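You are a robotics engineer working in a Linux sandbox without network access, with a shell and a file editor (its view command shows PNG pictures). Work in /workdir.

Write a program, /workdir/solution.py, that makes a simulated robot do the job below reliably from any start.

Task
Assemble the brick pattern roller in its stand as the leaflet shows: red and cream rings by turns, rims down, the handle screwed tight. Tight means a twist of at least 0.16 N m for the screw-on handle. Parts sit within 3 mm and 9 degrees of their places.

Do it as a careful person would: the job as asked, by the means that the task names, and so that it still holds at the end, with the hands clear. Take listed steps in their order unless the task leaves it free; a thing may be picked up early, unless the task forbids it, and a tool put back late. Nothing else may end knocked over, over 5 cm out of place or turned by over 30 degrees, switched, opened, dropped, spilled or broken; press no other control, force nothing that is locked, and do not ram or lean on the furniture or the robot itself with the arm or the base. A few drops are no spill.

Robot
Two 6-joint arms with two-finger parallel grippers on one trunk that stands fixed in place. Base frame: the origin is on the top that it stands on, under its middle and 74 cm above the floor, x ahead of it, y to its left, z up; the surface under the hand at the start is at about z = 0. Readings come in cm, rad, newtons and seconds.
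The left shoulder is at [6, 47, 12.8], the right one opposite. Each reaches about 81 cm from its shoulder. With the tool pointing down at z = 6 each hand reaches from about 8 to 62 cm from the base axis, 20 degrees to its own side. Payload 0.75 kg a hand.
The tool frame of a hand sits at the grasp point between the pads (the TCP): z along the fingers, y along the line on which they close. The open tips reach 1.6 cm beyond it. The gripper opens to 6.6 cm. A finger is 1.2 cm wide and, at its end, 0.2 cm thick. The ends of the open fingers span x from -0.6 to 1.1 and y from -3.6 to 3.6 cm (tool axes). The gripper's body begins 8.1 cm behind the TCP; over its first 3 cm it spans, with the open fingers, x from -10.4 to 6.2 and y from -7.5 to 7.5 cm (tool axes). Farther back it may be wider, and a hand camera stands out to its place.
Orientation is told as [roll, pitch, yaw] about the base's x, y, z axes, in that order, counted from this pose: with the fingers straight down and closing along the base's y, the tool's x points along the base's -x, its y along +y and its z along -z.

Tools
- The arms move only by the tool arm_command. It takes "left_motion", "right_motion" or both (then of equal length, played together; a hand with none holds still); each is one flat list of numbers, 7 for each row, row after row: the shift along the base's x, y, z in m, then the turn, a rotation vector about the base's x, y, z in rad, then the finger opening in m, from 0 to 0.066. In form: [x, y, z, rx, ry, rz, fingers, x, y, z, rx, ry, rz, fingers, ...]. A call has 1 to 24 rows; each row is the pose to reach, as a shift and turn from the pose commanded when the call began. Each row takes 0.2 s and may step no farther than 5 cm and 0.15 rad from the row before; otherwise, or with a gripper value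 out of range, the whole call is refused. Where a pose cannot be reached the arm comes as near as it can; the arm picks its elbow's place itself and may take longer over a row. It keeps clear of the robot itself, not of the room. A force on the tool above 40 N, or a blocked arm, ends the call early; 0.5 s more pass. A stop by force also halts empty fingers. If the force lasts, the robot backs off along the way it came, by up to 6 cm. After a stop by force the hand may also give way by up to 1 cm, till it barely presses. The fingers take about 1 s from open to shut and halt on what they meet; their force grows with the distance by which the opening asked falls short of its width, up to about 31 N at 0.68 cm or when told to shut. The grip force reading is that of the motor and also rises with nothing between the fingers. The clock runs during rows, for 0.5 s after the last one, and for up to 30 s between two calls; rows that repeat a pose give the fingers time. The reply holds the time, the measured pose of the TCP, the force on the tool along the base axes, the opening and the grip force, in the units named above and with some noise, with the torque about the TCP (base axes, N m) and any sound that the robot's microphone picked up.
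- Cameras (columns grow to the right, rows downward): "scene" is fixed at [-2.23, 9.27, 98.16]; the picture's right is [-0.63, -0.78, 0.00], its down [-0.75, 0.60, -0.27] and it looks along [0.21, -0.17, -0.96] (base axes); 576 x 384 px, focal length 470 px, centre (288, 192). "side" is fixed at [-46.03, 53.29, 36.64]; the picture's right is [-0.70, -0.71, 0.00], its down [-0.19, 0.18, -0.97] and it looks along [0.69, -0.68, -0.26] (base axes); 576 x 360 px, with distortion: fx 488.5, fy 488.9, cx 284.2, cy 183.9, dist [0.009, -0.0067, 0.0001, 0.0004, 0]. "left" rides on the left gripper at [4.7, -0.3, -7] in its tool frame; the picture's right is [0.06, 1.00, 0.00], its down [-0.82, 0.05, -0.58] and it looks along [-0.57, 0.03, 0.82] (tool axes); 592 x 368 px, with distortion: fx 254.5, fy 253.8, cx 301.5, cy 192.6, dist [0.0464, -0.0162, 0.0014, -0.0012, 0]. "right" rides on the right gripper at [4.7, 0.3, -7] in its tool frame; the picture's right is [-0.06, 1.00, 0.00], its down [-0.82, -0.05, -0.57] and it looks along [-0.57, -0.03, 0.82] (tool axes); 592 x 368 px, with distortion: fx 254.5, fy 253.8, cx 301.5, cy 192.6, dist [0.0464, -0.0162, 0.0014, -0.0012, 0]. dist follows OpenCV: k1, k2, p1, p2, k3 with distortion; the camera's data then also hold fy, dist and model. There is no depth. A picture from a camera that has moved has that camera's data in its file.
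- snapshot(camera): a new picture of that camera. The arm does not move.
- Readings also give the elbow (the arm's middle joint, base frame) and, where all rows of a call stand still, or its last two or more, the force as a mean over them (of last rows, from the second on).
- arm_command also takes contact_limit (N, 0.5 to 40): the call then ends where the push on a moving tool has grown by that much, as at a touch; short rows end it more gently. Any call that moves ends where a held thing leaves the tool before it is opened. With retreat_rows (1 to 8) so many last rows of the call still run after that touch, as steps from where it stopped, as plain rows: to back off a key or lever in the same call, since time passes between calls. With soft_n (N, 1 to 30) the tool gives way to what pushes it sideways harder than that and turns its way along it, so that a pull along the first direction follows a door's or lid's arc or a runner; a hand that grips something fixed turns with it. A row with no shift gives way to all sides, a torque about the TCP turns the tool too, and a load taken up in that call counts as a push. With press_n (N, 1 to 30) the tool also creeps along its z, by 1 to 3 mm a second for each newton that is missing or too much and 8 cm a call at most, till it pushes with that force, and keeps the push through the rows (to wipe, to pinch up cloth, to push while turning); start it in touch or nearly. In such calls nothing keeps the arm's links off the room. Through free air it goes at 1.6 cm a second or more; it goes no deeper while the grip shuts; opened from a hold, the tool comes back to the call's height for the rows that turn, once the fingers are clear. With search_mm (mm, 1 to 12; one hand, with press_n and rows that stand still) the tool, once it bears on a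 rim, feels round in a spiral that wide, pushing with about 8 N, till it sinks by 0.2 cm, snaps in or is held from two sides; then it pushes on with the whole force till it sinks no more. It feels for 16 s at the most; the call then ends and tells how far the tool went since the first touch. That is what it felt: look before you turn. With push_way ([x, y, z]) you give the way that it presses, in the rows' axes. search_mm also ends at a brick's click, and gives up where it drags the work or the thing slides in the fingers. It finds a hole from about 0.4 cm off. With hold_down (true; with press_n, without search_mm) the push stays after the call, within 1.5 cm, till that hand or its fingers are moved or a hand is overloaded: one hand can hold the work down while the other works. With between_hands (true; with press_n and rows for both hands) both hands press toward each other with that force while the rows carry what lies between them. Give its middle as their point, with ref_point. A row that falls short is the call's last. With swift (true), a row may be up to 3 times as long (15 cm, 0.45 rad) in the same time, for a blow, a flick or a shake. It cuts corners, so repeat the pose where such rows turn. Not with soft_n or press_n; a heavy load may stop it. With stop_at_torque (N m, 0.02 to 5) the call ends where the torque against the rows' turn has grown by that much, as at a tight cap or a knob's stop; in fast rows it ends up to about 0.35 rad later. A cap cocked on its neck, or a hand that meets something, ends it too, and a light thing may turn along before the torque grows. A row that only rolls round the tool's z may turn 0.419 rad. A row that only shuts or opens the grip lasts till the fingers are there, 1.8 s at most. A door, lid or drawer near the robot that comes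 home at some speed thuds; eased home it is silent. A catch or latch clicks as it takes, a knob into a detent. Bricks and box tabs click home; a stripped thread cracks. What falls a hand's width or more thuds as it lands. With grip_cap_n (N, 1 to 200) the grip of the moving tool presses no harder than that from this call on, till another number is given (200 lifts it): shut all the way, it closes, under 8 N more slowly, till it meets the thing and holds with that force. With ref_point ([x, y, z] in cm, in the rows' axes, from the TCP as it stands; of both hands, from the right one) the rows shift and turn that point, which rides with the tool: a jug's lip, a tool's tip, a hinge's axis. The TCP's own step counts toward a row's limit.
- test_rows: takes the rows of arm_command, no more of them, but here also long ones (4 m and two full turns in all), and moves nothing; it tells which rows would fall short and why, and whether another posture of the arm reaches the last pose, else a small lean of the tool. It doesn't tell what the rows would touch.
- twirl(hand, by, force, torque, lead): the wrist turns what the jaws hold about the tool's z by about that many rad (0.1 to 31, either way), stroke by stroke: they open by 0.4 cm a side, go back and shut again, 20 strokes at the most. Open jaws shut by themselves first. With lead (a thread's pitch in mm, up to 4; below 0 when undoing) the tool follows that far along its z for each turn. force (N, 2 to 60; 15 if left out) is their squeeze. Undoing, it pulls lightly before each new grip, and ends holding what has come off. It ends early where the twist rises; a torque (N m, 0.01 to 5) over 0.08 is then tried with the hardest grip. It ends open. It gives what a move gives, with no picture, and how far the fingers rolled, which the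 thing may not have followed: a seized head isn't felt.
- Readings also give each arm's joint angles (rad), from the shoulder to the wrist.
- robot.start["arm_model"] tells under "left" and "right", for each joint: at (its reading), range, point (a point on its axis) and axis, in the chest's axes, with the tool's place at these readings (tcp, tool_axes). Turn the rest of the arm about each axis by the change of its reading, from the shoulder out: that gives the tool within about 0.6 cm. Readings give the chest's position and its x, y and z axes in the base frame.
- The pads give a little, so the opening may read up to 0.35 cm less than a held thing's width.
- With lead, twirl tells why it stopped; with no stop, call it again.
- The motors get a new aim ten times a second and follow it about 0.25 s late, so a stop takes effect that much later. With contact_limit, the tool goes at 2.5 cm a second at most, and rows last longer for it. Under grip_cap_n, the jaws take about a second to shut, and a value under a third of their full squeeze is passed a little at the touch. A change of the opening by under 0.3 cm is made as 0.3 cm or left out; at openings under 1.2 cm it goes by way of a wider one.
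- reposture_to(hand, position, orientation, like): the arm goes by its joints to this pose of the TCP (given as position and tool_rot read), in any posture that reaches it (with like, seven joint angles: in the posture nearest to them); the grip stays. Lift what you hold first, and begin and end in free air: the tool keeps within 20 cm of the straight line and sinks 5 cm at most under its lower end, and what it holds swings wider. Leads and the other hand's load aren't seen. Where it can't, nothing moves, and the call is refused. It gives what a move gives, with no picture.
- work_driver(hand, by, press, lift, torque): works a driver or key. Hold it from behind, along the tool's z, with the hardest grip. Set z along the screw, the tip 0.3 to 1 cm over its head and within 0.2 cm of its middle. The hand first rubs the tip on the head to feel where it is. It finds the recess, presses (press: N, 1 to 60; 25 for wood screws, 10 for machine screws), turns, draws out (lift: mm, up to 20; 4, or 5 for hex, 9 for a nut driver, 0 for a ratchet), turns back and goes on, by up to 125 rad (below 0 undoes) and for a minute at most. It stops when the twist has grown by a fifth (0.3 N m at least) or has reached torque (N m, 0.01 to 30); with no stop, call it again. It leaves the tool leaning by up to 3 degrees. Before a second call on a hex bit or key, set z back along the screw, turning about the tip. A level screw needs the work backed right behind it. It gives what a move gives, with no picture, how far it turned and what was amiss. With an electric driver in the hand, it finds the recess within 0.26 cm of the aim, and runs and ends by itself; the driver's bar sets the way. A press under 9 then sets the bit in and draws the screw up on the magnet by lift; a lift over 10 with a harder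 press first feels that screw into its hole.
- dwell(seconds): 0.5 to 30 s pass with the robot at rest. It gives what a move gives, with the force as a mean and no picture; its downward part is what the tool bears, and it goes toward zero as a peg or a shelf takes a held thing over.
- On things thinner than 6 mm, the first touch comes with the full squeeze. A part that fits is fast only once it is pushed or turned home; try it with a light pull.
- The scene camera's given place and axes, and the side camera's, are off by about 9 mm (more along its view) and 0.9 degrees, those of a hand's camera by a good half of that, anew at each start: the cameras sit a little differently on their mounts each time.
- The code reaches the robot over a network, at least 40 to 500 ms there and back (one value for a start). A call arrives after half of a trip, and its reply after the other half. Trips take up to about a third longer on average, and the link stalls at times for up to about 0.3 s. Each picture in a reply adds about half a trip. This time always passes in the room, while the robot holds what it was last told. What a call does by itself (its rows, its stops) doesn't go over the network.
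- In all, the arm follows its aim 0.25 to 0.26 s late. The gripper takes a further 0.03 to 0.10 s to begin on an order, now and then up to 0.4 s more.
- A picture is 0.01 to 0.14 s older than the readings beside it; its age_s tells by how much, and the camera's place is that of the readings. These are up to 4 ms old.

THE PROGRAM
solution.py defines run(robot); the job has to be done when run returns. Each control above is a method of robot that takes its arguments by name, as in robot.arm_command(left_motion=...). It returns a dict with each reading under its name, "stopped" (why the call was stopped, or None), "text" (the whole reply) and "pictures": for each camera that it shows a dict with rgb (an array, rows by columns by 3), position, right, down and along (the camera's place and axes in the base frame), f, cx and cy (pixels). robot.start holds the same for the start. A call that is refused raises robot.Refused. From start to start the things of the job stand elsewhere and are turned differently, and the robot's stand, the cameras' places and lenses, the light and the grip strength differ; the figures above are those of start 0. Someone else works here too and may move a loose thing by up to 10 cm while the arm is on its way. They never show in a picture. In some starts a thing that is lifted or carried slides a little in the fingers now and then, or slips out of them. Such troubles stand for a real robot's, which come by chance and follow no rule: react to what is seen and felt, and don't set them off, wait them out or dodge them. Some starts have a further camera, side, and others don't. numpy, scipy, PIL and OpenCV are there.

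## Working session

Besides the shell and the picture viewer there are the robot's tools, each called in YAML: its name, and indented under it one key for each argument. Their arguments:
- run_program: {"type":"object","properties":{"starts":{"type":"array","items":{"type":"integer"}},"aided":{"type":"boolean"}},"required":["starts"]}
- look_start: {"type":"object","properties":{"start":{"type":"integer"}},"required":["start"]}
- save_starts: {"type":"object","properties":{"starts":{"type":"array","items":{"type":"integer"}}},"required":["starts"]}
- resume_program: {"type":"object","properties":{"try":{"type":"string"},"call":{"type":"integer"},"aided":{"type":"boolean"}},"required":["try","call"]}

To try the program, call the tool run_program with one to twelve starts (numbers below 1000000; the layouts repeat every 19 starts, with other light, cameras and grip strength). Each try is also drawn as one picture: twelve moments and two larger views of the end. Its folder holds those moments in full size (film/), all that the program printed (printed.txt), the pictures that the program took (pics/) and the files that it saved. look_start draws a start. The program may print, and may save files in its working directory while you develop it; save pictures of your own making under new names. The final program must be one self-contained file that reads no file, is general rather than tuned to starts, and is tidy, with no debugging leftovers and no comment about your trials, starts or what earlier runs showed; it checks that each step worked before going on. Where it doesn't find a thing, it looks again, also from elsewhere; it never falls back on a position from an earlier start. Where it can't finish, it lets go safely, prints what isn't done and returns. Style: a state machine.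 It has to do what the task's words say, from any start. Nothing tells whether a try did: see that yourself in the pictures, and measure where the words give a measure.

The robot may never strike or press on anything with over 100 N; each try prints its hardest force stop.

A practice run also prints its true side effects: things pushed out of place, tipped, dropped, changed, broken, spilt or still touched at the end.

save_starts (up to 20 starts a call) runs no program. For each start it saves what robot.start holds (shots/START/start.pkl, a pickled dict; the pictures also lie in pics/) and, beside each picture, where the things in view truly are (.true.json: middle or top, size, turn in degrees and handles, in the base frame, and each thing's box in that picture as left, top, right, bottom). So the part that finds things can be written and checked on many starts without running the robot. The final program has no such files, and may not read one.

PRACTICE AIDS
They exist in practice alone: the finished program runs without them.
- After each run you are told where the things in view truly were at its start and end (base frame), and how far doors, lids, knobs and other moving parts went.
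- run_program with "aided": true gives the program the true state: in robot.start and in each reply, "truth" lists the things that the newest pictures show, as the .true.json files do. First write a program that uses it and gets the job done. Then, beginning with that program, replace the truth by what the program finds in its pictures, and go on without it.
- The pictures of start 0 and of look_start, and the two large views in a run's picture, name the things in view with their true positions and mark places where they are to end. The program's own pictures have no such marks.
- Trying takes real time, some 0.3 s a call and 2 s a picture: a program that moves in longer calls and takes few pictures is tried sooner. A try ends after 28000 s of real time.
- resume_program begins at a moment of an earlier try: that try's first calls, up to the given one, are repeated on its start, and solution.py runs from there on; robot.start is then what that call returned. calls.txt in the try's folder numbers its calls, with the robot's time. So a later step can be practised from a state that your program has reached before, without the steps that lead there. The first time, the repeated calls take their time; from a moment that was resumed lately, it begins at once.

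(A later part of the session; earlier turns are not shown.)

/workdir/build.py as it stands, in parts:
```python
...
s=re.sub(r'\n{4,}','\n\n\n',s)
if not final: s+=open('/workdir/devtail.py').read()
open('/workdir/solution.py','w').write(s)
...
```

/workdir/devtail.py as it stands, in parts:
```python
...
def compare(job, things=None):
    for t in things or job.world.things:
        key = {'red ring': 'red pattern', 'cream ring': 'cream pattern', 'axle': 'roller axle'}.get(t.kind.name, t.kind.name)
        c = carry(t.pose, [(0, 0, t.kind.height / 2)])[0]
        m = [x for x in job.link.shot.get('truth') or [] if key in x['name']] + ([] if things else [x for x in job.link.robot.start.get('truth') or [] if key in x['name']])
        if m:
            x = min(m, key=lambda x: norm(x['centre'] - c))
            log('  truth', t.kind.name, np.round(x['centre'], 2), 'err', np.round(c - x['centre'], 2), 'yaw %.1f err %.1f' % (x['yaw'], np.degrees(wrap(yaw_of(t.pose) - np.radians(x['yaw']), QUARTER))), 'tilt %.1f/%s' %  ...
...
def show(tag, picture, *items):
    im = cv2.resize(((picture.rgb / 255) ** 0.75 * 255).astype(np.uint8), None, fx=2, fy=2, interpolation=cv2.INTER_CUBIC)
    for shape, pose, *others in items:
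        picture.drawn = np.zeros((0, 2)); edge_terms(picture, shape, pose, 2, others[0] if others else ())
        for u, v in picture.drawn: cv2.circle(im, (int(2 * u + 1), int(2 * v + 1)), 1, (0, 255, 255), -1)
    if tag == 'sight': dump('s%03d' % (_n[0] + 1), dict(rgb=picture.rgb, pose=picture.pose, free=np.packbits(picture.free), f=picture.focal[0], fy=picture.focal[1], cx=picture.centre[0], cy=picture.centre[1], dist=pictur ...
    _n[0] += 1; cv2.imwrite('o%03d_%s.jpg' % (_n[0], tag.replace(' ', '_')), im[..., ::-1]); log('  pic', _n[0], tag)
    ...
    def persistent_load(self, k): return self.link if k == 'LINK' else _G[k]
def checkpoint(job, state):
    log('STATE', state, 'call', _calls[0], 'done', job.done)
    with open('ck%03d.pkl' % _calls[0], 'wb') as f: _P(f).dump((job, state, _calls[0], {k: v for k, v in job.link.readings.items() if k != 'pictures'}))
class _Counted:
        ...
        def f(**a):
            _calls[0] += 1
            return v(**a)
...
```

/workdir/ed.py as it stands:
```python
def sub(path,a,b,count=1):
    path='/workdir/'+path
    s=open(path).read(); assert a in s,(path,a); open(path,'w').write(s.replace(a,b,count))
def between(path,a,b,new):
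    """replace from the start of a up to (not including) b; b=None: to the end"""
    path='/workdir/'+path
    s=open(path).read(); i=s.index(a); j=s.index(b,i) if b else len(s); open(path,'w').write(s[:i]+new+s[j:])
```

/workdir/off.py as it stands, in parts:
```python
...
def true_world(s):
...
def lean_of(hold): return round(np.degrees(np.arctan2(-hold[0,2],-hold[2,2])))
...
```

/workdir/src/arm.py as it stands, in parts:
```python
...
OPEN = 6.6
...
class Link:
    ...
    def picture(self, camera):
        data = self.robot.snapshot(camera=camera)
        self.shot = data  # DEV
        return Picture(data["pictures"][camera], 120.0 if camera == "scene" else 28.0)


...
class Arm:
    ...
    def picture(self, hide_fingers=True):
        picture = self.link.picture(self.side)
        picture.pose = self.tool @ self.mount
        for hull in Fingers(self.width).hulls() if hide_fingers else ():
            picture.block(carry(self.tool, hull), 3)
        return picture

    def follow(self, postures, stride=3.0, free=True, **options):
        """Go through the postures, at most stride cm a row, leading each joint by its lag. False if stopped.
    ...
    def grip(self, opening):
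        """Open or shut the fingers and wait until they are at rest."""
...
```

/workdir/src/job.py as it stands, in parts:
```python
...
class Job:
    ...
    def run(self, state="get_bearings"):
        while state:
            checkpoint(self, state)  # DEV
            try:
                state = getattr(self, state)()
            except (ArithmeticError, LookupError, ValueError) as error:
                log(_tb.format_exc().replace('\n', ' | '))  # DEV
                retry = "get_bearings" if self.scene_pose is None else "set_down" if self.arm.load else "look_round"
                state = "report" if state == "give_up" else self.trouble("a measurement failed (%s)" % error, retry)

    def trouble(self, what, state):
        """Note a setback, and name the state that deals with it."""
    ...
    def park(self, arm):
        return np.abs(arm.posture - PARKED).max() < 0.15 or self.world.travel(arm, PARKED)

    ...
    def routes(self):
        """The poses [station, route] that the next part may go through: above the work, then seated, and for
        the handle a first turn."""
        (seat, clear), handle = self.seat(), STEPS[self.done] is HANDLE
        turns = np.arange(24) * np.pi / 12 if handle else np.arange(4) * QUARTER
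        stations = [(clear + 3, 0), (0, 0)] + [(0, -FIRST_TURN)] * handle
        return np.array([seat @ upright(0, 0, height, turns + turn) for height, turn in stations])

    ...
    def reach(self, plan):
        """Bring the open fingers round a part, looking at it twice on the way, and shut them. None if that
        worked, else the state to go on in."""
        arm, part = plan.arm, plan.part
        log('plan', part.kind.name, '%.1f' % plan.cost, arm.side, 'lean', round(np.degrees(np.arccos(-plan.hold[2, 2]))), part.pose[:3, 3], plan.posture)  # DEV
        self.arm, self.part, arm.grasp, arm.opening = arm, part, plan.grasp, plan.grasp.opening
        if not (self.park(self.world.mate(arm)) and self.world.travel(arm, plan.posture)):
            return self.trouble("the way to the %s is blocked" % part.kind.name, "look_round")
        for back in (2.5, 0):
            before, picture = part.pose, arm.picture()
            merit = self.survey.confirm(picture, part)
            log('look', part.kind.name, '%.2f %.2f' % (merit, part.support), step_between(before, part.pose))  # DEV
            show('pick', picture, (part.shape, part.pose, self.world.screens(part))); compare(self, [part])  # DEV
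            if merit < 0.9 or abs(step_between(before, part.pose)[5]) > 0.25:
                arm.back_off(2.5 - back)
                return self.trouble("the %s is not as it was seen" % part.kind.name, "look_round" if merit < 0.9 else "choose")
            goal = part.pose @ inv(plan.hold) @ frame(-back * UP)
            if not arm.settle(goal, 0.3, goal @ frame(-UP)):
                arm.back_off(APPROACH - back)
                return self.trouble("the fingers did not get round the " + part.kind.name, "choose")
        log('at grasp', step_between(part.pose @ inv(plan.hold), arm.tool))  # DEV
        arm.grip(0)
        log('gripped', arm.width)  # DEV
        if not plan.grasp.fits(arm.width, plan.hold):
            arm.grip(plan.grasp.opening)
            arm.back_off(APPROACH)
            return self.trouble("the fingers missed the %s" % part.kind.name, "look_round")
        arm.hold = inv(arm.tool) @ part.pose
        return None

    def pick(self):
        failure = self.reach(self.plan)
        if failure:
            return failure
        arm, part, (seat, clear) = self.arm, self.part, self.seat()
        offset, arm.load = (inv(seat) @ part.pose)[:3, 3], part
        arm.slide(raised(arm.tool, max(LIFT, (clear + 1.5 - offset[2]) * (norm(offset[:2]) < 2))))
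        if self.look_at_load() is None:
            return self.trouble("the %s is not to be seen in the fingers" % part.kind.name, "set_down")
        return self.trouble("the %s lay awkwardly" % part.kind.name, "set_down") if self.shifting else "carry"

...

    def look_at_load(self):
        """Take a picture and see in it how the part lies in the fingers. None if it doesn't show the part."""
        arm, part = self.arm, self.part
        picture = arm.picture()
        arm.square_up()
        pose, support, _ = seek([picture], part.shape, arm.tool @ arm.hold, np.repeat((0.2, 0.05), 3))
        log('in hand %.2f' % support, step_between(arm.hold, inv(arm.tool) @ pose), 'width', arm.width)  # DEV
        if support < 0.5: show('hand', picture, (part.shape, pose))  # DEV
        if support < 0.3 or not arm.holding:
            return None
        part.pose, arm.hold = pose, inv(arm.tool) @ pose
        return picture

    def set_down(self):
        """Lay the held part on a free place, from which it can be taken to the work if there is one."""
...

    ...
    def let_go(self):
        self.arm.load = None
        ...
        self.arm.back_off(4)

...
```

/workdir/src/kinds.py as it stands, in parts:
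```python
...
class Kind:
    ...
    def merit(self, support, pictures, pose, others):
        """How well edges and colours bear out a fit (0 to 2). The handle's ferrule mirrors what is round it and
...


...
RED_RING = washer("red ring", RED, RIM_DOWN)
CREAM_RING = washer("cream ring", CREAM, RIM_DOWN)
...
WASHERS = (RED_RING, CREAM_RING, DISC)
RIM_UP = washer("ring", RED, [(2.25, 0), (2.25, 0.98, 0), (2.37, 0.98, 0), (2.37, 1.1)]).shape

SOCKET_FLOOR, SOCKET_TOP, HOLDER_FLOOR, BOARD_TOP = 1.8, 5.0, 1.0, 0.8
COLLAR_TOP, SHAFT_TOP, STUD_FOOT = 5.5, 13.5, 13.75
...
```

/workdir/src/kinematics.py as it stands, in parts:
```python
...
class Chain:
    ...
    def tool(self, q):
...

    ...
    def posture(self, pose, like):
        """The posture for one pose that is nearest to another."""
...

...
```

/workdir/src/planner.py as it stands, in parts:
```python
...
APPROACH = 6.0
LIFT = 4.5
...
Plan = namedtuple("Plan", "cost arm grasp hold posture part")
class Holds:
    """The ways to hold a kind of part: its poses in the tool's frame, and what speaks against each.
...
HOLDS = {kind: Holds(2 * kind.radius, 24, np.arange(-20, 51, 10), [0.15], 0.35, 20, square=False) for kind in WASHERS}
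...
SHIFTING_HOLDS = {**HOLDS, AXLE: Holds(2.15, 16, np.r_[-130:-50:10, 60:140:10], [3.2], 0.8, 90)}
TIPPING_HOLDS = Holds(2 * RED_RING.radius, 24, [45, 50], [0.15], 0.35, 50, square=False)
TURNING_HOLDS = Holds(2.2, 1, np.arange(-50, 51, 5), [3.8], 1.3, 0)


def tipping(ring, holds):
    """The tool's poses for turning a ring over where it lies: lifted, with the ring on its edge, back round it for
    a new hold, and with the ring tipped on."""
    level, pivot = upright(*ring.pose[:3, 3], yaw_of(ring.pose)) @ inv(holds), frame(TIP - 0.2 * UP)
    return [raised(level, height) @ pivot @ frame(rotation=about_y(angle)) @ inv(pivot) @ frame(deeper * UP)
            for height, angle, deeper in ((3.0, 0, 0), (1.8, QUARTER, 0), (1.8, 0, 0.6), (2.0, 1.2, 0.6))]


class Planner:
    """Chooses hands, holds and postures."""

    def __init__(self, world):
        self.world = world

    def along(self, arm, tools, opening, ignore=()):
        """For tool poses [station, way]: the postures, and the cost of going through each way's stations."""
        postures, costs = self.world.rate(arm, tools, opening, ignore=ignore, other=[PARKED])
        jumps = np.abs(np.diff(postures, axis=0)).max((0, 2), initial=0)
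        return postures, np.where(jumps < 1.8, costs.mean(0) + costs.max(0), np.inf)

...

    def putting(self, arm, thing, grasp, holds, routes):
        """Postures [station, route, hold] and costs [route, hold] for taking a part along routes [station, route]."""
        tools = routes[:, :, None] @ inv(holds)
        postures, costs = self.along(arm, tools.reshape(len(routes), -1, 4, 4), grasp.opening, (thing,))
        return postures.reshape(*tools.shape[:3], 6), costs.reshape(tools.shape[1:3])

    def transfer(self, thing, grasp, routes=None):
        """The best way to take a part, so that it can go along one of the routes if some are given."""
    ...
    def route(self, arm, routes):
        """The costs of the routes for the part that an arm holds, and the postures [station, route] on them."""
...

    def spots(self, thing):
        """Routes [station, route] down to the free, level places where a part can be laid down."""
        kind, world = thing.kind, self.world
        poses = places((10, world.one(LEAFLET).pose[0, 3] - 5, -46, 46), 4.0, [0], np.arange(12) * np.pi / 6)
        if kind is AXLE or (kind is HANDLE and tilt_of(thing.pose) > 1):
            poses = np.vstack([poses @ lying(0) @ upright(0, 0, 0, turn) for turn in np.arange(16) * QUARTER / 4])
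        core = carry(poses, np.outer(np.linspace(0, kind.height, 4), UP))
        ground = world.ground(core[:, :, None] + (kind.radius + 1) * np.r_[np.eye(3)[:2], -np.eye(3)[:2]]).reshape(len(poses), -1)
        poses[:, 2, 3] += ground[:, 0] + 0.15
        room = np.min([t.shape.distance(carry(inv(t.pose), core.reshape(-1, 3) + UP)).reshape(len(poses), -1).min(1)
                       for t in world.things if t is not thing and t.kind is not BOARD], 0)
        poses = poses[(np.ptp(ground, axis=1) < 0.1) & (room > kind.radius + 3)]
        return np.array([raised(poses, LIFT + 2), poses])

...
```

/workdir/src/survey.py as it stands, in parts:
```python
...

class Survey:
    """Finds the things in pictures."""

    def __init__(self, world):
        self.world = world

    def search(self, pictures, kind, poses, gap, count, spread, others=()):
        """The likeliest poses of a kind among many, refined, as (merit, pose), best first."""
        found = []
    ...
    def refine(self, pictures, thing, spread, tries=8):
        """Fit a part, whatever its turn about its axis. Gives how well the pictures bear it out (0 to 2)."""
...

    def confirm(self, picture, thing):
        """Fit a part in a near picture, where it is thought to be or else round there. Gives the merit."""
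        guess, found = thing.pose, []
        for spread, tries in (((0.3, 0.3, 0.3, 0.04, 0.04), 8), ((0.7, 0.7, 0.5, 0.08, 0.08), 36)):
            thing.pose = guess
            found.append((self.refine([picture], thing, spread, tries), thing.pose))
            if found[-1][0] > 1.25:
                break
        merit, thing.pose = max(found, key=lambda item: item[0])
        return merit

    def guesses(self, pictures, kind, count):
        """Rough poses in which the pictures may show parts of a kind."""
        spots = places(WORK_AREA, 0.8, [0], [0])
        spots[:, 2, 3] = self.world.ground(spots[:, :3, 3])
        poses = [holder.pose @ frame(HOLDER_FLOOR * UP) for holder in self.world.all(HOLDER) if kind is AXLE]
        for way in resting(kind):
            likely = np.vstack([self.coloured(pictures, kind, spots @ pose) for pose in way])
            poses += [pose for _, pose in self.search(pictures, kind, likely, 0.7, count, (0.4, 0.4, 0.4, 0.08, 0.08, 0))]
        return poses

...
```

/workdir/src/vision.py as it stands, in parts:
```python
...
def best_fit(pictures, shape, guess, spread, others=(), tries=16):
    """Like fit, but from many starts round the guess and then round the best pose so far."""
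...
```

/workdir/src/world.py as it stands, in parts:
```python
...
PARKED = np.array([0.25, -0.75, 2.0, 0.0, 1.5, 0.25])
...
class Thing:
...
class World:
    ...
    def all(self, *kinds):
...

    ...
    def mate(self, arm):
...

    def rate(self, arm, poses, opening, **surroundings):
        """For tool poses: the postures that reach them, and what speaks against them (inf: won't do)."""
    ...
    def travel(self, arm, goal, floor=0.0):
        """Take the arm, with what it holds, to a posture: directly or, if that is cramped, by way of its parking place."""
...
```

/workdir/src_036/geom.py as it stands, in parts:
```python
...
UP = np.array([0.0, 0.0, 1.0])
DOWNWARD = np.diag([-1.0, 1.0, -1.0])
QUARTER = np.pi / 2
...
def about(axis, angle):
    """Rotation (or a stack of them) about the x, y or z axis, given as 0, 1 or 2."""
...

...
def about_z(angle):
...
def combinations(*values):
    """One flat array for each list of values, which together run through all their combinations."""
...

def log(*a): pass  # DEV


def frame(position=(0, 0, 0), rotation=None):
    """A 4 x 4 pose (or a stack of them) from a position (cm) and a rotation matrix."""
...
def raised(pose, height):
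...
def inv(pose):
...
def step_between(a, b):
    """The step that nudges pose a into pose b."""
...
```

```bash
cd /workdir; cat > e.py <<'E'
from ed import *
P='src/planner.py'
sub(P,'''TIPPING_HOLDS = Holds(2 * RED_RING.radius, 24, [45, 50], [0.15], 0.35, 50, square=False)
''','')
between(P,'def tipping(','class Planner','')
between(P,'    def along(','    def putting(','''    def along(self, arm, tools, opening, ignore=(), other=PARKED):
        """For tool poses [station, way]: the postures, and the cost of going through each way's stations."""
        postures, costs = self.world.rate(arm, tools, opening, ignore=ignore, other=[other])
        jumps = np.abs(np.diff(postures, axis=0)).max((0, 2), initial=0)
        return postures, np.where(jumps < 1.3, costs.mean(0) + costs.max(0), np.inf)

    def taking(self, arm, thing, grasp, other=PARKED):
        """Postures and costs for coming up to a part, taking it and lifting it."""
        tools = thing.pose @ inv(grasp.poses)
        stations = np.array([tools @ frame(-APPROACH * UP), tools, raised(tools, LIFT)])
        postures, costs = self.along(arm, stations, grasp.opening, other=other)
        return postures, costs + grasp.costs

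''')
sub(P,'''    def spots(self''','''    def passing(self, giver):
        """The best way to pass a ring to the other hand, which takes it from its far side: that hand's plan, and
        the giver's posture."""
        ring, grasp, taker, options = giver.load, giver.grasp, self.world.mate(giver), []
        x, y, z, turn = combinations((24, 30), (-10, 0, 10), (22, 28), np.arange(12) * np.pi / 6)
        poses = frame(np.column_stack([x, y, z]), about(0, np.copysign(QUARTER, taker.chain.shoulder[1])) @ about_z(turn))
        offers, prices = self.route(giver, poses[None])[::-1]
        for k in np.argsort(prices)[:24]:
            postures, costs = self.taking(taker, Thing(ring.kind, poses[k] @ OVERTURNED), grasp, offers[0, k])
            best = costs.argmin()
            options.append((Plan(prices[k] + costs[best], taker, grasp, grasp.poses[best], postures[0, best], ring), offers[0, k]))
        return min(options, key=lambda option: option[0].cost)

    def spots(self''')
sub('src/kinds.py','''(2.37, 1.1)]).shape
''','''(2.37, 1.1)]).shape
OVERTURNED = frame(RED_RING.height * UP, DOWNWARD)
''')
E
python e.py; grep -n "jumps <" src_036/planner.py; cat > t21.py <<'E'
from off import *
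for s in (0,5,11):
    arms,W=true_world(s); pl=Planner(W); ring=W.all(RED_RING)[0]; G=HOLDS[RED_RING]
    for a in arms:
      out=[]
      for h in (0,2,4,5,7):
        a.load,a.grasp,a.hold=ring,G,G.poses[h]
        p,o=pl.passing(a); a.load=None
        out.append('%d: %.1f l%d %s'%(lean_of(G.poses[h]),p.cost,lean_of(p.hold),np.round((a.chain.tool(o)@a.hold)[:3,3])))
      print(s,a.side,out)
E
OMP_NUM_THREADS=1 python t21.py
```

```text
52:        return postures, np.where(jumps < 1.5, costs.mean(1) + costs.max(1), np.inf)
0 left ['-20: 3.4 l20 [ 30. -10.  28.]', '0: 3.1 l20 [30. 10. 28.]', '20: 3.4 l20 [ 30. -10.  28.]', '30: 3.2 l20 [ 24. -10.  28.]', '50: 6.0 l20 [ 24. -10.  22.]']
0 right ['-20: 3.4 l20 [30. 10. 28.]', '0: 3.1 l20 [ 30. -10.  28.]', '20: 3.4 l20 [30. 10. 28.]', '30: 3.2 l20 [24. 10. 28.]', '50: 6.0 l20 [24. 10. 22.]']
5 left ['-20: 3.4 l20 [ 30. -10.  28.]', '0: 3.1 l20 [30. 10. 28.]', '20: 3.4 l20 [ 30. -10.  28.]', '30: 3.2 l20 [ 24. -10.  28.]', '50: 6.0 l20 [ 24. -10.  22.]']
5 right ['-20: 3.4 l20 [30. 10. 28.]', '0: 3.1 l20 [ 30. -10.  28.]', '20: 3.4 l20 [30. 10. 28.]', '30: 3.2 l20 [24. 10. 28.]', '50: 5.9 l20 [24. 10. 22.]']
11 left ['-20: 3.4 l20 [ 30. -10.  28.]', '0: 3.1 l20 [30. 10. 28.]', '20: 3.4 l20 [ 30. -10.  28.]', '30: 3.2 l20 [ 24. -10.  28.]', '50: 5.9 l20 [ 24. -10.  22.]']
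11 right ['-20: 3.4 l20 [30. 10. 28.]', '0: 3.1 l20 [ 30. -10.  28.]', '20: 3.4 l20 [30. 10. 28.]', '30: 3.2 l20 [24. 10. 28.]', '50: 6.0 l20 [24. 10. 22.]']
```

```bash
cd /workdir; cat > e.py <<'E'
from ed import *
sub('src/planner.py','jumps < 1.3','jumps < 1.5')
sub('src/planner.py','offers, prices = self.route(giver, poses[None])[::-1]','prices, offers = self.route(giver, poses[None])')
J='src/job.py'
sub(J,'''        if not (self.park(self.world.mate(arm)) and self.world.travel(arm, plan.posture)):''','''        mate = self.world.mate(arm)
        if not ((mate.load or self.park(mate)) and self.world.travel(arm, plan.posture)):''')
between(J,'''        if self.look_at_load() is None:
            return self.trouble("the %s is not to be seen in the fingers"''','    def look_at_load(','''        picture = self.look_at_load()
        if picture is None:
            return self.trouble("the %s is not to be seen in the fingers" % part.kind.name, "set_down")
        if self.shifting:
            return self.trouble("the %s lay awkwardly" % part.kind.name, "set_down")
        return "turn_over" if part.kind in (RED_RING, CREAM_RING) and rim_up(picture, part) else "carry"

    def turn_over(self):
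        """Pass a ring that lay rim up to the other hand, which takes it from its far side."""
        giver, ring = self.arm, self.part
        plan, offer = self.planner.passing(giver)
        if not (np.isfinite(plan.cost) and self.park(plan.arm) and self.world.travel(giver, offer) and giver.holding):
            return self.trouble("the %s could not be held out" % ring.kind.name, "set_down")
        ring.pose = giver.tool @ giver.hold @ OVERTURNED
        failure, self.arm = self.reach(plan), giver
        if failure:
            return self.trouble("the %s could not be passed on" % ring.kind.name, "set_down")
        self.let_go()
        self.arm, plan.arm.load = plan.arm, ring
        return "carry" if self.look_at_load() else self.trouble("the %s was lost in passing" % ring.kind.name, "set_down")

''')
sub('src/survey.py','''class Survey:''','''def rim_up(picture, ring):
    """Whether a near picture shows a ring with its rim on top."""
    usual, turned = (best_fit([picture], shape, ring.pose, np.repeat((0.3, 0.05), 3))[1] for shape in (ring.shape, RIM_UP))
    log('rim %s %.2f %.2f' % (ring.kind.name, usual, turned)); show('rim', picture)  # DEV
    return turned > usual + 0.05


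class Survey:''')
sub('src/geom.py','def log(*a): pass  # DEV','def log(*a): pass  # DEV\ndef show(*a): pass  # DEV')
E
python e.py; cat > patch.py <<'E'
for kind in (RED_RING,CREAM_RING):
  for r in job.world.all(kind)[:2]:
    job.plan=job.planner.transfer(r,HOLDS[kind]); job.shifting=False
    log('->',job.pick()); log('->',job.turn_over())
    rim_up(job.arm.picture(),job.part); log('->',job.set_down())
E
echo "037_start2002/ck120.pkl look_round" > resume.txt; python build.py
```

```text
2019 lines
```

resume_program:
  try: "037_start2002"
  call: 120
  aided: true

```text
start 2002: the program ran to its end; ended at 1792 s after 907 calls; force stops 0; side effects: none; picture: runs/039_start2002/film.png
truly, at the start (base frame, cm): roller stand middle [22.2, 3.0, 2.5], turned -83.0 degrees; roller axle middle [37.1, -24.8, 8.1], turned 13.0 degrees; end disc middle [16.5, -14.0, 1.3], turned -90.0 degrees; red pattern ring middle [12.8, 26.6, 1.4], turned -137.0 degrees; cream pattern ring middle [25.4, 19.1, 1.4], turned -122.0 degrees; red pattern ring middle [16.0, 17.0, 1.4], turned -90.0 degrees; cream pattern ring middle [37.9, 31.1, 1.1], turned -84.0 degrees; red pattern ring middle [23.0, 29.2, 1.4], turned -34.0 degrees; cream pattern ring middle [33.0, 17.0, 1.4], turned -90.0 degrees; end disc middle [30.5, -14.0, 1.3], turned -90.0 degrees; screw-on handle middle [16.5, -23.0, 3.6], turned -90.0 degrees; ring parts board middle [24.5, 21.5, 0.4], turned -90.0 degrees; axle parts board middle [24.5, -18.5, 1.9], turned -90.0 degrees; roller leaflet middle [52.1, -2.4, 13.3], turned -90.0 degrees
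truly, at the end (base frame, cm): roller stand middle [22.2, 3.0, 2.5], turned -83.0 degrees; roller axle middle [22.2, 3.0, 9.1], turned 95.0 degrees; end disc middle [22.2, 3.0, 15.1], turned -89.0 degrees; red pattern ring middle [22.2, 3.0, 8.6], turned 4.0 degrees; cream pattern ring middle [22.2, 3.0, 14.1], turned 2.0 degrees; red pattern ring middle [22.2, 3.0, 10.8], turned -87.0 degrees; cream pattern ring middle [22.2, 3.0, 9.7], turned 93.0 degrees; red pattern ring middle [22.2, 3.0, 13.0], turned 2.0 degrees; cream pattern ring middle [22.2, 3.0, 11.9], turned -178.0 degrees; end disc middle [22.2, 3.0, 7.6], turned -86.0 degrees; screw-on handle middle [22.2, 3.0, 18.3], turned 8.0 degrees; ring parts board middle [24.5, 21.5, 0.4], turned -90.0 degrees; axle parts board middle [24.5, -18.5, 1.9], turned -90.0 degrees; sealed plaster tub middle [53.5, 61.5, 6.4], turned -75.0 degrees; grey trial tile middle [56.0, -36.5, 0.4], turned -99.0 degrees; red trial tile middle [56.0, -53.5, 0.4], turned -84.0 degrees
The roller is assembled, and its handle is tight.
```

```bash
cd /workdir; grep -E '^[0-9]+ (STATE (turn|look|set)|TROUBLE|plan|look|rim|->|gripped|in hand|REFUSED)|TEXT|Trace' runs/039_start2002/log.txt | cut -c1-150 | head -150
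```

```text
186 plan red ring 3.6 left lean 20 [22.566 29.285  0.759] [ 0.549 -0.118  2.246  0.275  1.207 -2.227]
196 look red ring 1.26 0.62 [ 0.343  0.079  0.198 -0.035  0.006 -0.003]
198 look red ring 1.32 0.67 [-0.041  0.012 -0.01   0.001 -0.003 -0.008]
202 gripped 4.45
204 in hand 0.77 [-0.016 -0.105 -0.121 -0.011  0.004  0.002] width 4.45
204 rim red ring 0.77 0.58
204 -> carry
214 plan red ring 3.4 right lean 20 [30.031  1.183 27.523] [0.584 0.217 1.797 1.673 1.359 2.688]
224 look red ring 1.23 0.57 [-0.005  0.09  -0.276 -0.005  0.013  0.009]
226 look red ring 1.23 0.57 [-0.13  -0.09  -0.102 -0.003  0.02  -0.021]
230 gripped 4.45
233 in hand 0.59 [-0.023  0.009 -0.135 -0.009  0.01   0.006] width 4.45
233 -> carry
233 rim red ring 0.57 0.60
256 in hand 0.58 [-0.038 -0.011 -0.021  0.009  0.007 -0.002] width 4.45
261 -> choose
261 plan red ring 4.2 left lean 20 [12.255 26.641  0.59 ] [ 1.126 -0.032  2.177  0.122  1.359 -2.864]
276 look red ring 1.28 0.63 [-0.064 -0.52   0.271 -0.003 -0.028 -0.015]
278 look red ring 1.33 0.66 [-0.033 -0.064  0.031 -0.038  0.026  0.007]
282 gripped 4.45
283 in hand 0.72 [-0.091  0.07  -0.039  0.005 -0.006 -0.002] width 4.45
283 rim red ring 0.72 0.54
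283 -> carry
299 plan red ring 3.3 right lean 20 [29.936 -8.956 27.653] [0.342 0.084 1.98  1.568 1.577 2.648]
307 look red ring 1.26 0.59 [-0.477 -0.081 -0.002  0.052 -0.013  0.072]
309 look red ring 1.26 0.59 [-0.015 -0.008 -0.19  -0.013  0.005 -0.012]
313 gripped 4.45
316 in hand 0.51 [-0.08   0.005 -0.049 -0.057 -0.03  -0.056] width 4.45
316 -> carry
316 rim red ring 0.53 0.63
337 in hand 0.58 [ 0.548  0.069 -0.417  0.035 -0.003  0.   ] width 4.45
341 -> choose
341 plan cream ring 4.6 left lean 20 [25.072 19.063  0.776] [ 1.095  0.226  1.796 -0.166  1.364  2.706]
350 look cream ring 1.36 0.66 [ 0.254 -0.239  0.252  0.008  0.023 -0.014]
352 look cream ring 1.42 0.70 [-0.009  0.004 -0.139  0.008  0.021  0.005]
356 gripped 4.45
358 in hand 0.78 [ 0.036  0.041 -0.003  0.013  0.003  0.003] width 4.45
358 rim cream ring 0.78 0.59
358 -> carry
367 plan cream ring 3.6 right lean 20 [30.004  1.125 27.501] [0.584 0.217 1.797 1.673 1.359 2.688]
376 look cream ring 1.13 0.58 [ 0.077 -0.109 -0.669 -0.042  0.004 -0.029]
378 look cream ring 1.24 0.65 [ 0.005  0.118  0.092  0.004 -0.026  0.032]
382 gripped 4.45
385 in hand 0.63 [-0.064 -0.046 -0.089 -0.004  0.001  0.003] width 4.45
385 -> carry
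385 rim cream ring 0.64 0.67
405 in hand 0.60 [ 0.027  0.033  0.016  0.001 -0.007 -0.004] width 4.45
409 -> choose
409 plan cream ring 4.4 left lean 20 [32.71  17.095  0.803] [ 0.662  0.042  2.078  0.398  0.794 -1.162]
418 look cream ring 1.25 0.64 [0.062 0.16  0.274 0.041 0.014 0.059]
420 look cream ring 1.31 0.66 [ 0.005 -0.063 -0.217 -0.     0.018 -0.066]
424 gripped 4.45
425 in hand 0.80 [ 0.092 -0.206  0.036 -0.01   0.001  0.019] width 4.45
425 rim cream ring 0.80 0.63
425 -> carry
434 plan cream ring 3.3 right lean 20 [29.918  1.066 27.787] [0.584 0.217 1.797 1.673 1.359 2.688]
443 look cream ring 1.16 0.58 [-0.074  0.279 -0.617  0.003  0.01   0.01 ]
445 look cream ring 1.08 0.55 [0.02  0.143 0.055 0.002 0.022 0.004]
449 gripped 4.45
453 in hand 0.56 [ 0.014 -0.003 -0.105  0.011  0.001  0.004] width 4.45
453 -> carry
453 rim cream ring 0.55 0.65
471 in hand 0.55 [ 0.394 -0.06  -0.114 -0.005  0.002 -0.006] width 4.45
475 -> choose
475 STATE look_round call 251 done 2
541 plan red ring 4.3 right lean 20 [ 25.984 -14.376   1.059] [ 1.154  0.335  1.621 -0.197  1.409  2.709]
559 look red ring 1.23 0.61 [ 0.006  0.806  0.539 -0.077  0.067 -0.034]
561 look red ring 1.21 0.60 [ 0.135  0.018 -0.251  0.002  0.004 -0.06 ]
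565 gripped 4.45
567 in hand 0.52 [-0.031 -0.203 -0.272  0.012  0.001  0.037] width 4.45
567 rim red ring 0.52 0.68
567 STATE turn_over call 300 done 2
576 plan red ring 3.3 left lean 20 [30.067  8.836 27.527] [0.342 0.084 1.98  1.568 1.577 2.648]
584 look red ring 1.12 0.51 [-0.038 -0.275 -0.361 -0.013 -0.01  -0.025]
586 look red ring 1.10 0.51 [-0.105  0.019  0.048 -0.01   0.012 -0.047]
591 gripped 4.45
593 in hand 0.56 [ 0.114  0.154 -0.157  0.042 -0.031  0.059] width 4.45
615 in hand 0.70 [-0.136  0.009 -0.01  -0.04   0.014 -0.051] width 4.45
617 in hand 0.72 [ 0.004  0.004 -0.003  0.004 -0.002 -0.021] width 4.45
632 plan cream ring 2.7 left lean 20 [37.257 31.198  0.805] [ 0.463 -0.004  2.074 -0.016  0.951  0.842]
644 look cream ring 1.49 0.75 [-0.054 -0.268  0.217  0.003  0.036 -0.01 ]
646 look cream ring 1.50 0.76 [ 0.034  0.07  -0.145  0.008 -0.001  0.001]
650 gripped 4.45
652 in hand 0.78 [ 0.07   0.041 -0.097 -0.009 -0.015  0.003] width 4.45
652 rim cream ring 0.78 0.63
665 in hand 0.73 [ 0.099  0.02  -0.077 -0.003 -0.019 -0.   ] width 4.45
667 in hand 0.71 [ 0.     0.    -0.001 -0.007 -0.001 -0.014] width 4.45
686 plan red ring 4.4 left lean 20 [15.572 16.876  0.806] [ 0.945 -0.145  2.309  0.506  0.892 -1.458]
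695 look red ring 1.10 0.62 [ 0.257 -0.009  0.069  0.042 -0.048  0.006]
697 look red ring 1.12 0.64 [-0.042  0.021 -0.012  0.003 -0.005  0.012]
702 gripped 4.45
704 in hand 0.83 [-0.119  0.005 -0.18  -0.005  0.002  0.035] width 4.45
704 rim red ring 0.83 0.63
711 in hand 0.79 [-0.    -0.001 -0.003  0.001 -0.007  0.009] width 4.45
713 in hand 0.79 [-0.001  0.002  0.    -0.001 -0.008  0.002] width 4.45
731 plan cream ring 2.9 right lean 20 [ 33.658 -14.151   1.434] [ 0.915  0.39   1.493 -0.08   1.376  2.775]
745 look cream ring 1.29 0.61 [-0.2    0.797  0.268 -0.192 -0.011  0.142]
747 look cream ring 0.31 0.21 [ 1.395 -0.832  0.653  0.08  -0.001 -0.654]
749 TROUBLE the cream ring is not as it was seen -> look_round
749 STATE look_round call 416 done 5
816 plan cream ring 3.5 right lean 20 [ 26.49  -13.307   1.167] [ 0.912  0.269  1.699  0.188  1.274 -2.269]
836 look cream ring 1.32 0.63 [ 0.544  0.46   0.562 -0.106  0.107 -0.12 ]
838 look cream ring 1.26 0.65 [ 0.123  0.031 -0.339 -0.     0.005  0.123]
843 gripped 4.45
844 in hand 0.56 [-0.216 -0.262 -0.258 -0.007 -0.001 -0.071] width 4.45
844 rim cream ring 0.59 0.68
844 STATE turn_over call 466 done 5
856 plan cream ring 3.6 left lean 20 [ 30.134 -11.153  22.061] [0.768 0.49  1.584 1.782 1.207 2.599]
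865 look cream ring 0.85 0.56 [ 0.471 -0.503 -0.143 -0.011  0.009  0.034]
866 TROUBLE the cream ring is not as it was seen -> look_round
866 TROUBLE the cream ring could not be passed on -> set_down
866 STATE set_down call 472 done 5
886 in hand 0.53 [-0.603 -0.359 -0.486 -0.002  0.019 -0.037] width 4.45
890 plan cream ring 3.6 right lean 20 [ 38.262 -30.397   0.385] [ 0.347  0.239  1.781  0.189  1.292 -2.646]
896 look cream ring 1.29 0.61 [ 0.758  0.348  0.516 -0.101  0.093 -0.174]
898 look cream ring 1.21 0.64 [ 0.078 -0.002 -0.331  0.002 -0.004  0.251]
900 TROUBLE the cream ring is not as it was seen -> choose
900 plan cream ring 2.7 right lean 20 [ 39.081 -30.517   0.667] [ 0.626 -0.04   2.171 -0.338  0.786  0.99 ]
908 look cream ring 1.27 0.61 [-1.381 -0.208  0.171 -0.017 -0.008 -0.142]
910 look cream ring 1.17 0.62 [-0.03   0.172 -0.157  0.001 -0.001 -0.006]
914 gripped 4.41
916 in hand 0.50 [ 0.225  0.067 -0.257  0.009 -0.009  0.015] width 4.41
916 rim cream ring 0.52 0.68
916 STATE turn_over call 495 done 5
923 plan cream ring 3.3 left lean 20 [24.193  8.897 27.557] [ 0.411 -0.083  2.186  1.602  1.517  2.609]
932 look cream ring 0.93 0.62 [-0.39   0.149 -0.084 -0.006  0.031 -0.02 ]
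934 look cream ring 0.85 0.57 [-0.004 -0.054  0.021 -0.014 -0.025  0.014]
936 TROUBLE the cream ring is not as it was seen -> look_round
936 TROUBLE the cream ring could not be passed on -> set_down
936 STATE set_down call 503 done 5
957 in hand 0.56 [ 0.06   0.023 -0.032  0.008 -0.006  0.018] width 4.41
962 plan cream ring 4.1 right lean 20 [ 34.   -14.     0.95] [ 0.952  0.101  1.983 -0.21   0.749  0.56 ]
966 look cream ring 1.31 0.64 [ 0.831 -0.004  0.595  0.008  0.005  0.037]
967 look cream ring 1.24 0.62 [-0.081 -0.065 -0.08  -0.002 -0.003 -0.092]
972 gripped 4.41
973 in hand 0.49 [-0.276 -0.265 -0.264  0.047 -0.011 -0.05 ] width 4.41
973 rim cream ring 0.56 0.66
973 STATE turn_over call 520 done 5
984   TEXT arm_command heard: thud / stopped in row 18 (right hand): the held thing left the tool; the commanded pose is now the measured one
988 TROUBLE the cream ring slipped out of the fingers -> look_round
988 STATE look_round call 524 done 5
1070 plan cream ring 2.7 right lean 20 [ 26.027 -13.656   1.773] [ 1.063  0.253  1.689 -0.029  1.302 -2.347]
1090 look cream ring 1.36 0.66 [ 0.439  0.33  -0.    -0.003  0.305  0.084]
1092 look cream ring 1.31 0.68 [ 0.148  0.021 -0.442  0.028  0.011 -0.099]
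1096 gripped 4.45
1097 in hand 0.52 [-0.095  0.04  -0.244 -0.     0.008 -0.022] width 4.45
1097 rim cream ring 0.54 0.67
1097 STATE turn_over call 575 done 5
1108 plan cream ring 3.6 left lean 20 [ 30.089 -11.1    27.838] [0.923 0.143 1.59  1.206 0.653 1.766]
1115 look cream ring 1.24 0.68 [ 0.584 -0.133 -0.118 -0.012 -0.003  0.044]
```

```bash
cd /workdir; grep -E '^[0-9]+ (STATE (turn|look|set)|TROUBLE|plan|look|rim|->|REFUSED)|TEXT|Trace' runs/039_start2002/log.txt | awk '$1>1110' | cut -c1-110 | head -60; grep -E 'pic [0-9]+ (pick|rim)' runs/039_start2002/log.txt | awk '$1>740 && $1<990' | tr '\n' ';'
```

```text
1115 look cream ring 1.24 0.68 [ 0.584 -0.133 -0.118 -0.012 -0.003  0.044]
1117 look cream ring 1.05 0.63 [ 0.074  0.184 -0.219  0.009 -0.005  0.008]
1158 plan red ring 4.4 right lean 30 [33.72   5.775  0.176] [ 0.937  0.825  0.827  0.361  1.377 -1.24 ]
1167 look red ring 1.03 0.47 [ 0.075  0.103 -0.014 -0.038 -0.019 -0.007]
1169 look red ring 0.92 0.44 [-0.128  0.129 -0.07   0.015  0.003 -0.003]
1176 rim red ring 0.51 0.59
1176 STATE turn_over call 621 done 6
1186 plan red ring 3.3 left lean 10 [30.246  8.924 27.781] [ 0.493 -0.307  2.41   1.951  1.008 -0.643]
1191 look red ring 1.24 0.60 [-0.414 -0.581 -0.272 -0.152  0.006 -0.056]
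1193 look red ring 1.18 0.56 [ 0.109  0.067 -0.032 -0.008 -0.013  0.05 ]
1248 plan cream ring 4.2 right lean 20 [ 36.71 -17.68   1.03] [ 0.612  0.364  1.571  0.259  1.317 -2.331]
1259 look cream ring 1.31 0.63 [ 0.596 -0.43   0.617  0.019  0.118  0.012]
1261 look cream ring 1.20 0.62 [ 0.007  0.007 -0.292 -0.01   0.008  0.037]
1267 rim cream ring 0.60 0.64
1291 plan end disc 4.9 right lean 20 [ 16.504 -14.135   0.816] [ 1.058 -0.06   2.18   0.358  0.888 -1.25 ]
1298 look end disc 1.40 0.71 [ 0.056  0.162  0.057  0.023 -0.003  0.012]
1300 look end disc 1.44 0.73 [ 0.051 -0.034  0.069 -0.015  0.005  0.007]
1335 plan handle 3.5 right lean 15 [ 16.894 -23.319   0.777] [ 1.145 -0.428  2.433  0.017  0.893 -0.401]
1345 look handle 1.12 0.59 [-0.311  0.393 -0.039  0.01   0.069  0.065]
1347 look handle 1.18 0.64 [-0.003  0.028  0.126  0.008  0.001 -0.002]
1378 TROUBLE the handle did not take the thread -> carry
1403 TROUBLE the handle did not take the thread -> carry
1436 plan handle 2.0 left lean 0 [22.2    2.911 16.208] [1.211 0.467 0.787 0.    1.888 0.784]
1444 look handle 1.32 0.67 [-0.385  0.008  0.134  0.005 -0.003  0.012]
1446 look handle 1.32 0.66 [ 0.104 -0.067 -0.018 -0.003 -0.006 -0.003]
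745   pic 51 pick;747   pic 52 pick;836   pic 53 pick;838   pic 54 pick;844   pic 55 rim;865   pic 56 pick;896   pic 57 pick;898   pic 58 pick;908   pic 59 pick;910   pic 60 pick;916   pic 61 rim;932   pic 62 pick;934   pic 63 pick;966   pic 64 pick;967   pic 65 pick;973   pic 67 rim;
```

```bash
cd /workdir; cat mm.py; python mm.py 039_start2002:51 039_start2002:52 039_start2002:54 039_start2002:55 039_start2002:56 039_start2002:63; grep -A3 -E '^(745|747|836|838|1259|1261) look' runs/039_start2002/log.txt | grep -E 'look|truth' | cut -c1-150
```

```text
"""python mm.py run:n run:n ... -> v/m.png (centre crops)"""
import sys,glob,cv2,numpy as np
ims=[]
for a in sys.argv[1:]:
    r,n=a.split(':'); f=glob.glob('/workdir/runs/%s/o%03d*'%(r,int(n)))[0]
    im=cv2.imread(f)[20:620,300:900].copy(); cv2.putText(im,a,(5,20),0,0.7,(255,255,0),2); ims.append(im)
while len(ims)>3 and len(ims)%3: ims.append(0*ims[0])
rows=[np.hstack(ims[i:i+3]) for i in range(0,len(ims),3)]
cv2.imwrite('/workdir/v/m.png',cv2.resize(np.vstack(rows),None,fx=.75,fy=.75,interpolation=cv2.INTER_AREA))
745 look cream ring 1.29 0.61 [-0.2    0.797  0.268 -0.192 -0.011  0.142]
745   truth cream ring [ 33.7 -14.3   1.4] err [0.15 0.86 1.02] yaw -30.0 err 8.1 tilt 1.3/180
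747 look cream ring 0.31 0.21 [ 1.395 -0.832  0.653  0.08  -0.001 -0.654]
747   truth cream ring [ 26.5 -13.3   1.4] err [ 8.3  -1.48  1.65] yaw -31.0 err -28.4 tilt 5.7/180
836 look cream ring 1.32 0.63 [ 0.544  0.46   0.562 -0.106  0.107 -0.12 ]
836   truth cream ring [ 26.5 -13.3   1.4] err [0.6  0.08 0.98] yaw -31.0 err -7.6 tilt 0.1/180
838 look cream ring 1.26 0.65 [ 0.123  0.031 -0.339 -0.     0.005  0.123]
838   truth cream ring [ 26.5 -13.3   1.4] err [0.72 0.03 0.64] yaw -31.0 err -0.5 tilt 0.3/180
1259 look cream ring 1.31 0.63 [ 0.596 -0.43   0.617  0.019  0.118  0.012]
1259   truth cream ring [ 36.7 -17.8   1.4] err [ 0.67 -0.01  0.87] yaw 32.0 err -3.0 tilt 0.6/180
1261 look cream ring 1.20 0.62 [ 0.007  0.007 -0.292 -0.01   0.008  0.037]
1261   truth cream ring [ 36.7 -17.8   1.4] err [0.67 0.   0.58] yaw 32.0 err -0.8 tilt 0.3/180
```

View /workdir/v/m.png

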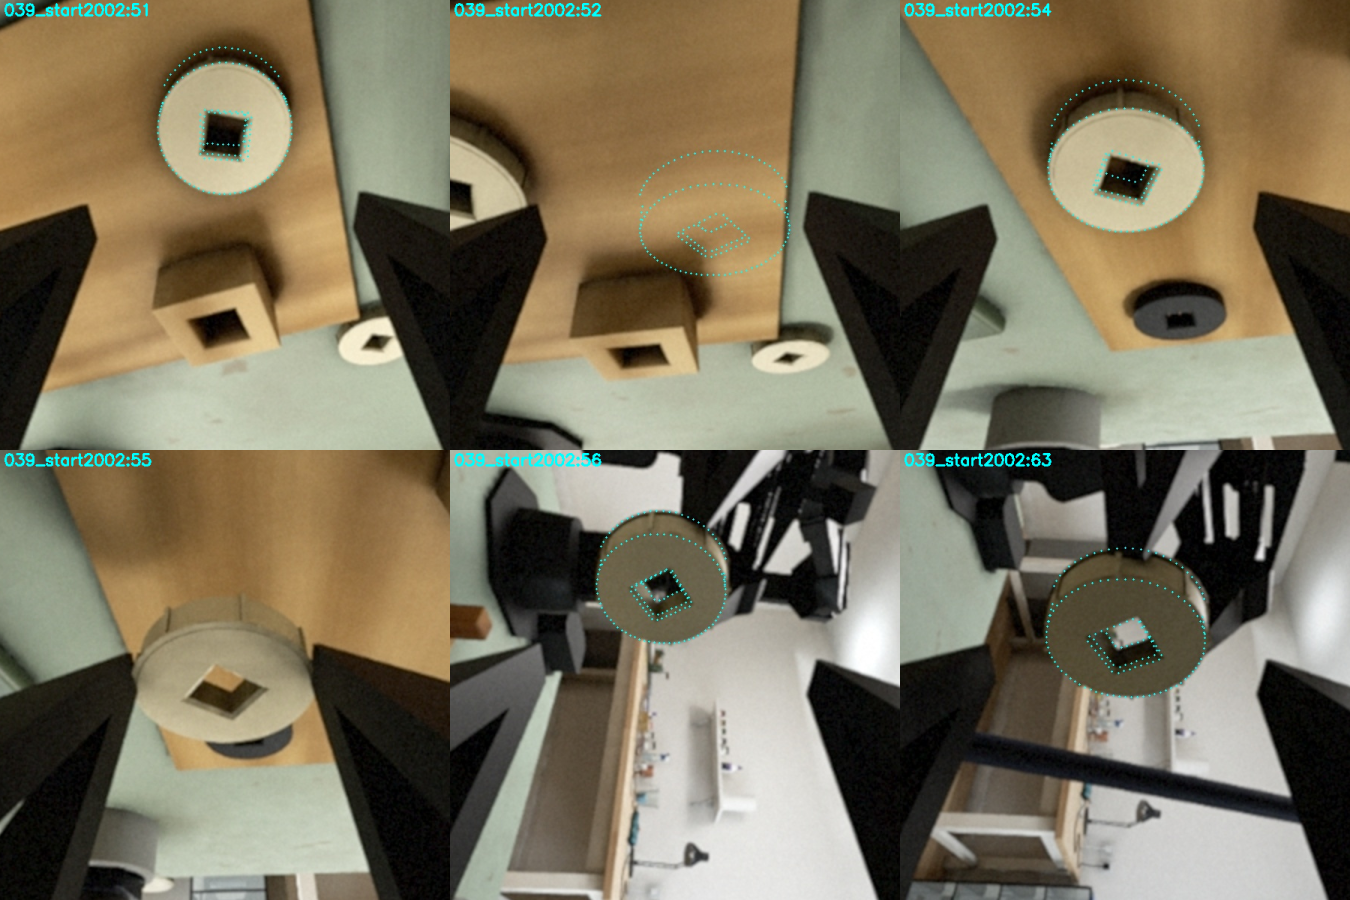

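```bash
cd /workdir; cat > e.py <<'E'
from ed import *
J='src/job.py'; S='src/survey.py'
between(S,'def rim_up(','class Survey:','''def shapes_of(kind):
    """The shapes that a part may show: a ring may also lie rim up."""
    return [kind.shape] + [RIM_UP] * (kind in (RED_RING, CREAM_RING))


''')
between(S,'    def confirm(','    def guesses(','''    def confirm(self, picture, thing):
        """Fit a part in a near picture, where it is thought to be or else round there. Gives the merit."""
        guess, found = thing.pose, []
        for spread, tries in (((0.3, 0.3, 0.3, 0.04, 0.04), 8), ((0.7, 0.7, 0.5, 0.08, 0.08), 36)):
            for shape in shapes_of(thing.kind):
                thing.pose, thing.shape = guess, shape
                found.append((self.refine([picture], thing, spread, tries) - 0.05 * (shape is RIM_UP), thing.pose, shape))
            if max(item[0] for item in found) > 1.25:
                break
        log('  faces', np.array([item[0] for item in found]))  # DEV
        merit, thing.pose, thing.shape = max(found, key=lambda item: item[0])
        return merit

''')
between(J,'''        picture = self.look_at_load()
        if picture is None:
            return self.trouble("the %s is not to be seen in the fingers"''','    def look_at_load(','''        return "inspect"

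    def inspect(self):
        """See that the part is in the fingers, and for a ring, which way up."""
        arm, part, picture = self.arm, self.part, self.look_at_load()
        if picture is None:
            return self.trouble("the %s is not to be seen in the fingers" % part.kind.name, "set_down")
        if self.shifting:
            return self.trouble("the %s lay awkwardly" % part.kind.name, "set_down")
        fits = [(best_fit([picture], shape, part.pose, np.repeat((0.3, 0.05), 3)), shape) for shape in shapes_of(part.kind)]
        (part.pose, _, _), part.shape = max(fits, key=lambda item: item[0][1] + 0.05 * (item[1] is RIM_UP))
        arm.hold = inv(arm.tool) @ part.pose
        if len(fits) > 1: log('rim', part.kind.name, np.array([f[0][1] for f in fits])); show('rim', picture, (part.shape, part.pose)); compare(self, [part])  # DEV
        return self.trouble("the %s lay rim up" % part.kind.name, "turn_over") if part.shape is RIM_UP else "carry"

    def turn_over(self):
        """Pass the ring to the other hand, which takes it from its far side."""
        giver, ring = self.arm, self.part
        plan, offer = self.planner.passing(giver)
        if not (np.isfinite(plan.cost) and self.park(plan.arm) and self.world.travel(giver, offer) and giver.holding):
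            return self.trouble("the %s could not be held out" % ring.kind.name, "set_down")
        ring.pose = giver.tool @ giver.hold @ OVERTURNED
        failure, self.arm = self.reach(plan), giver
        if failure:
            ring.shape = RIM_UP
            return self.trouble("the %s could not be passed on" % ring.kind.name, "set_down")
        self.let_go()
        self.arm, plan.arm.load = plan.arm, ring
        return "inspect"

''')
sub(J,'''            if merit < 0.9 or abs(step_between(before, part.pose)[5]) > 0.25:
''','''            lost = merit < (0.7 if mate.load else 0.9)    # held out by the other hand, it is in its own shade
            if lost or abs(step_between(before, part.pose)[5]) > 0.25:
''')
sub(J,'"look_round" if merit < 0.9 else "choose")','"look_round" if lost else "choose")')
sub('src/geom.py','\ndef show(*a): pass  # DEV','')
sub('devtail.py','''def checkpoint(job, state):
''','''def stunt(job, state):
    if _os.path.exists('/workdir/stunt.py'):
        if 'stunts' not in _G: exec(open('/workdir/stunt.py').read(), _G)
        return stunts(job, state) or state
    return state
def checkpoint(job, state):
''')
sub(J,'''            checkpoint(self, state)  # DEV
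''','''            state = stunt(self, state); checkpoint(self, state)  # DEV
''')
E
python e.py; rm patch.py resume.txt; cat > stunt.py <<'E'
# practice only: lay one red and one cream ring rim up, and drop parts in mid-carry
START=int(_os.getcwd().split('start')[-1]); _did=set(); _rng=np.random.default_rng(START)
_drops={0,11-2,int(_rng.integers(1,9)),int(_rng.integers(1,9))} if START%2 else {int(_rng.integers(2,8)),int(_rng.integers(1,9))}
def stunts(job,state):
    if state=='turn_over' or job.setbacks: return
    if START%2==0 and state=='carry' and job.done in (2,3,6,7) and ('flip',job.done) not in _did:
        _did.add(('flip',job.done)); log('STUNT flip')
        s=job.turn_over()
        if s!='inspect': return s
        job.inspect(); job.set_down(); job.setbacks=[]
        return 'look_round' if job.done<6 else 'choose'
    if state=='carry' and job.done in _drops and ('drop',job.done) not in _did:
        _did.add(('drop',job.done)); arm=job.arm
        costs,postures=job.planner.route(arm,job.routes()); goal=postures[0,costs.argmin()]
        way=job.world.way(arm,arm.posture,goal,0.0); P=[arm.posture]+list(way.postures)
        P=np.vstack([np.linspace(a,b,10) for a,b in zip(P,P[1:])]); d=np.r_[0,np.cumsum(np.abs(np.diff(P,axis=0)).max(1))]
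        k=np.searchsorted(d,_rng.uniform(0.02,0.9)*d[-1]); job.park(job.world.mate(arm)); arm.follow(P[1:k+1])
        log('STUNT drop',job.part.kind.name,(arm.tool@arm.hold)[:3,3])
        arm.grip(OPEN); arm.grip(0)
E
python build.py; cat s.py; cat build.py
```

```text
2033 lines
"""summary of runs: python s.py 029 030 ..."""
import sys, glob, re
for n in sys.argv[1:]:
    for d in sorted(glob.glob('/workdir/runs/%s_*' % n)):
        L = open(d + '/log.txt').read().split('\n')
        print('==', d.split('/')[-1], L[-2][:60])
        out = [l for l in L if re.search('TROUBLE|REFUSED|TEXT|Traceback', l) and not re.search(r'torque grew|head pan.*\]$', l)]
        for l in out[:12]: print('  ', l.replace('hand out of reach, approached as far as the arm can', 'OOR').replace('TROUBLE ', '').replace('TEXT arm_command ', '')[:130] if 'Traceback' not in l else l[-500:])
        if out[12:]: print('   ...', len(out), out[-1][-300:])
        st = [l for l in L if ' stroke ' in l]
        if st: print('  ', st[-1][:62], len(st))
        ck = [l.split() for l in L if re.match(r'\d+ check ', l)]
        lk = [float(re.search(r'(\d\.\d\d) \d\.\d\d \[', l).group(1)) for l in L if re.match(r'\d+ look ', l)]
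        ih = [float(l.split()[3]) for l in L if re.match(r'\d+ in hand', l)]
        cm = [float(re.search(r'(\d\.\d\d) \d\.\d\d \[', l).group(1)) for l in L if re.match(r'\d+ check ', l)]
        sg = [tuple(map(float, l.split()[2:4])) for l in L if re.match(r'\d+   sight', l)]
        print('   low: look', sorted(lk)[:3], 'hand', sorted(ih)[:3], 'check', sorted(cm)[:3], 'work', sorted(s[0] for s in sg)[:3], 'borne', sorted(s[1] for s in sg)[:3])
import sys,re
mods=['geom','shapes','vision','kinds','kinematics','arm','world','survey','planner','job']
final='final' in sys.argv
parts=[open('/workdir/src/head.py').read().strip()]
for m in mods:
    lines=[l for l in open(f'/workdir/src/{m}.py').read().split('\n') if not re.match(r'from (%s) import'%'|'.join(mods),l)]
    if final: lines=[l for l in lines if not l.rstrip().endswith('# DEV')]
    parts.append('\n'.join(lines).strip())
s=parts[0]+'\n'+'\n\n\n'.join(parts[1:])+'\n'
s=re.sub(r'\n{4,}','\n\n\n',s)
if not final: s+=open('/workdir/devtail.py').read()
open('/workdir/solution.py','w').write(s)
compile(s,'solution.py','exec'); print(s.count('\n'),'lines')
```

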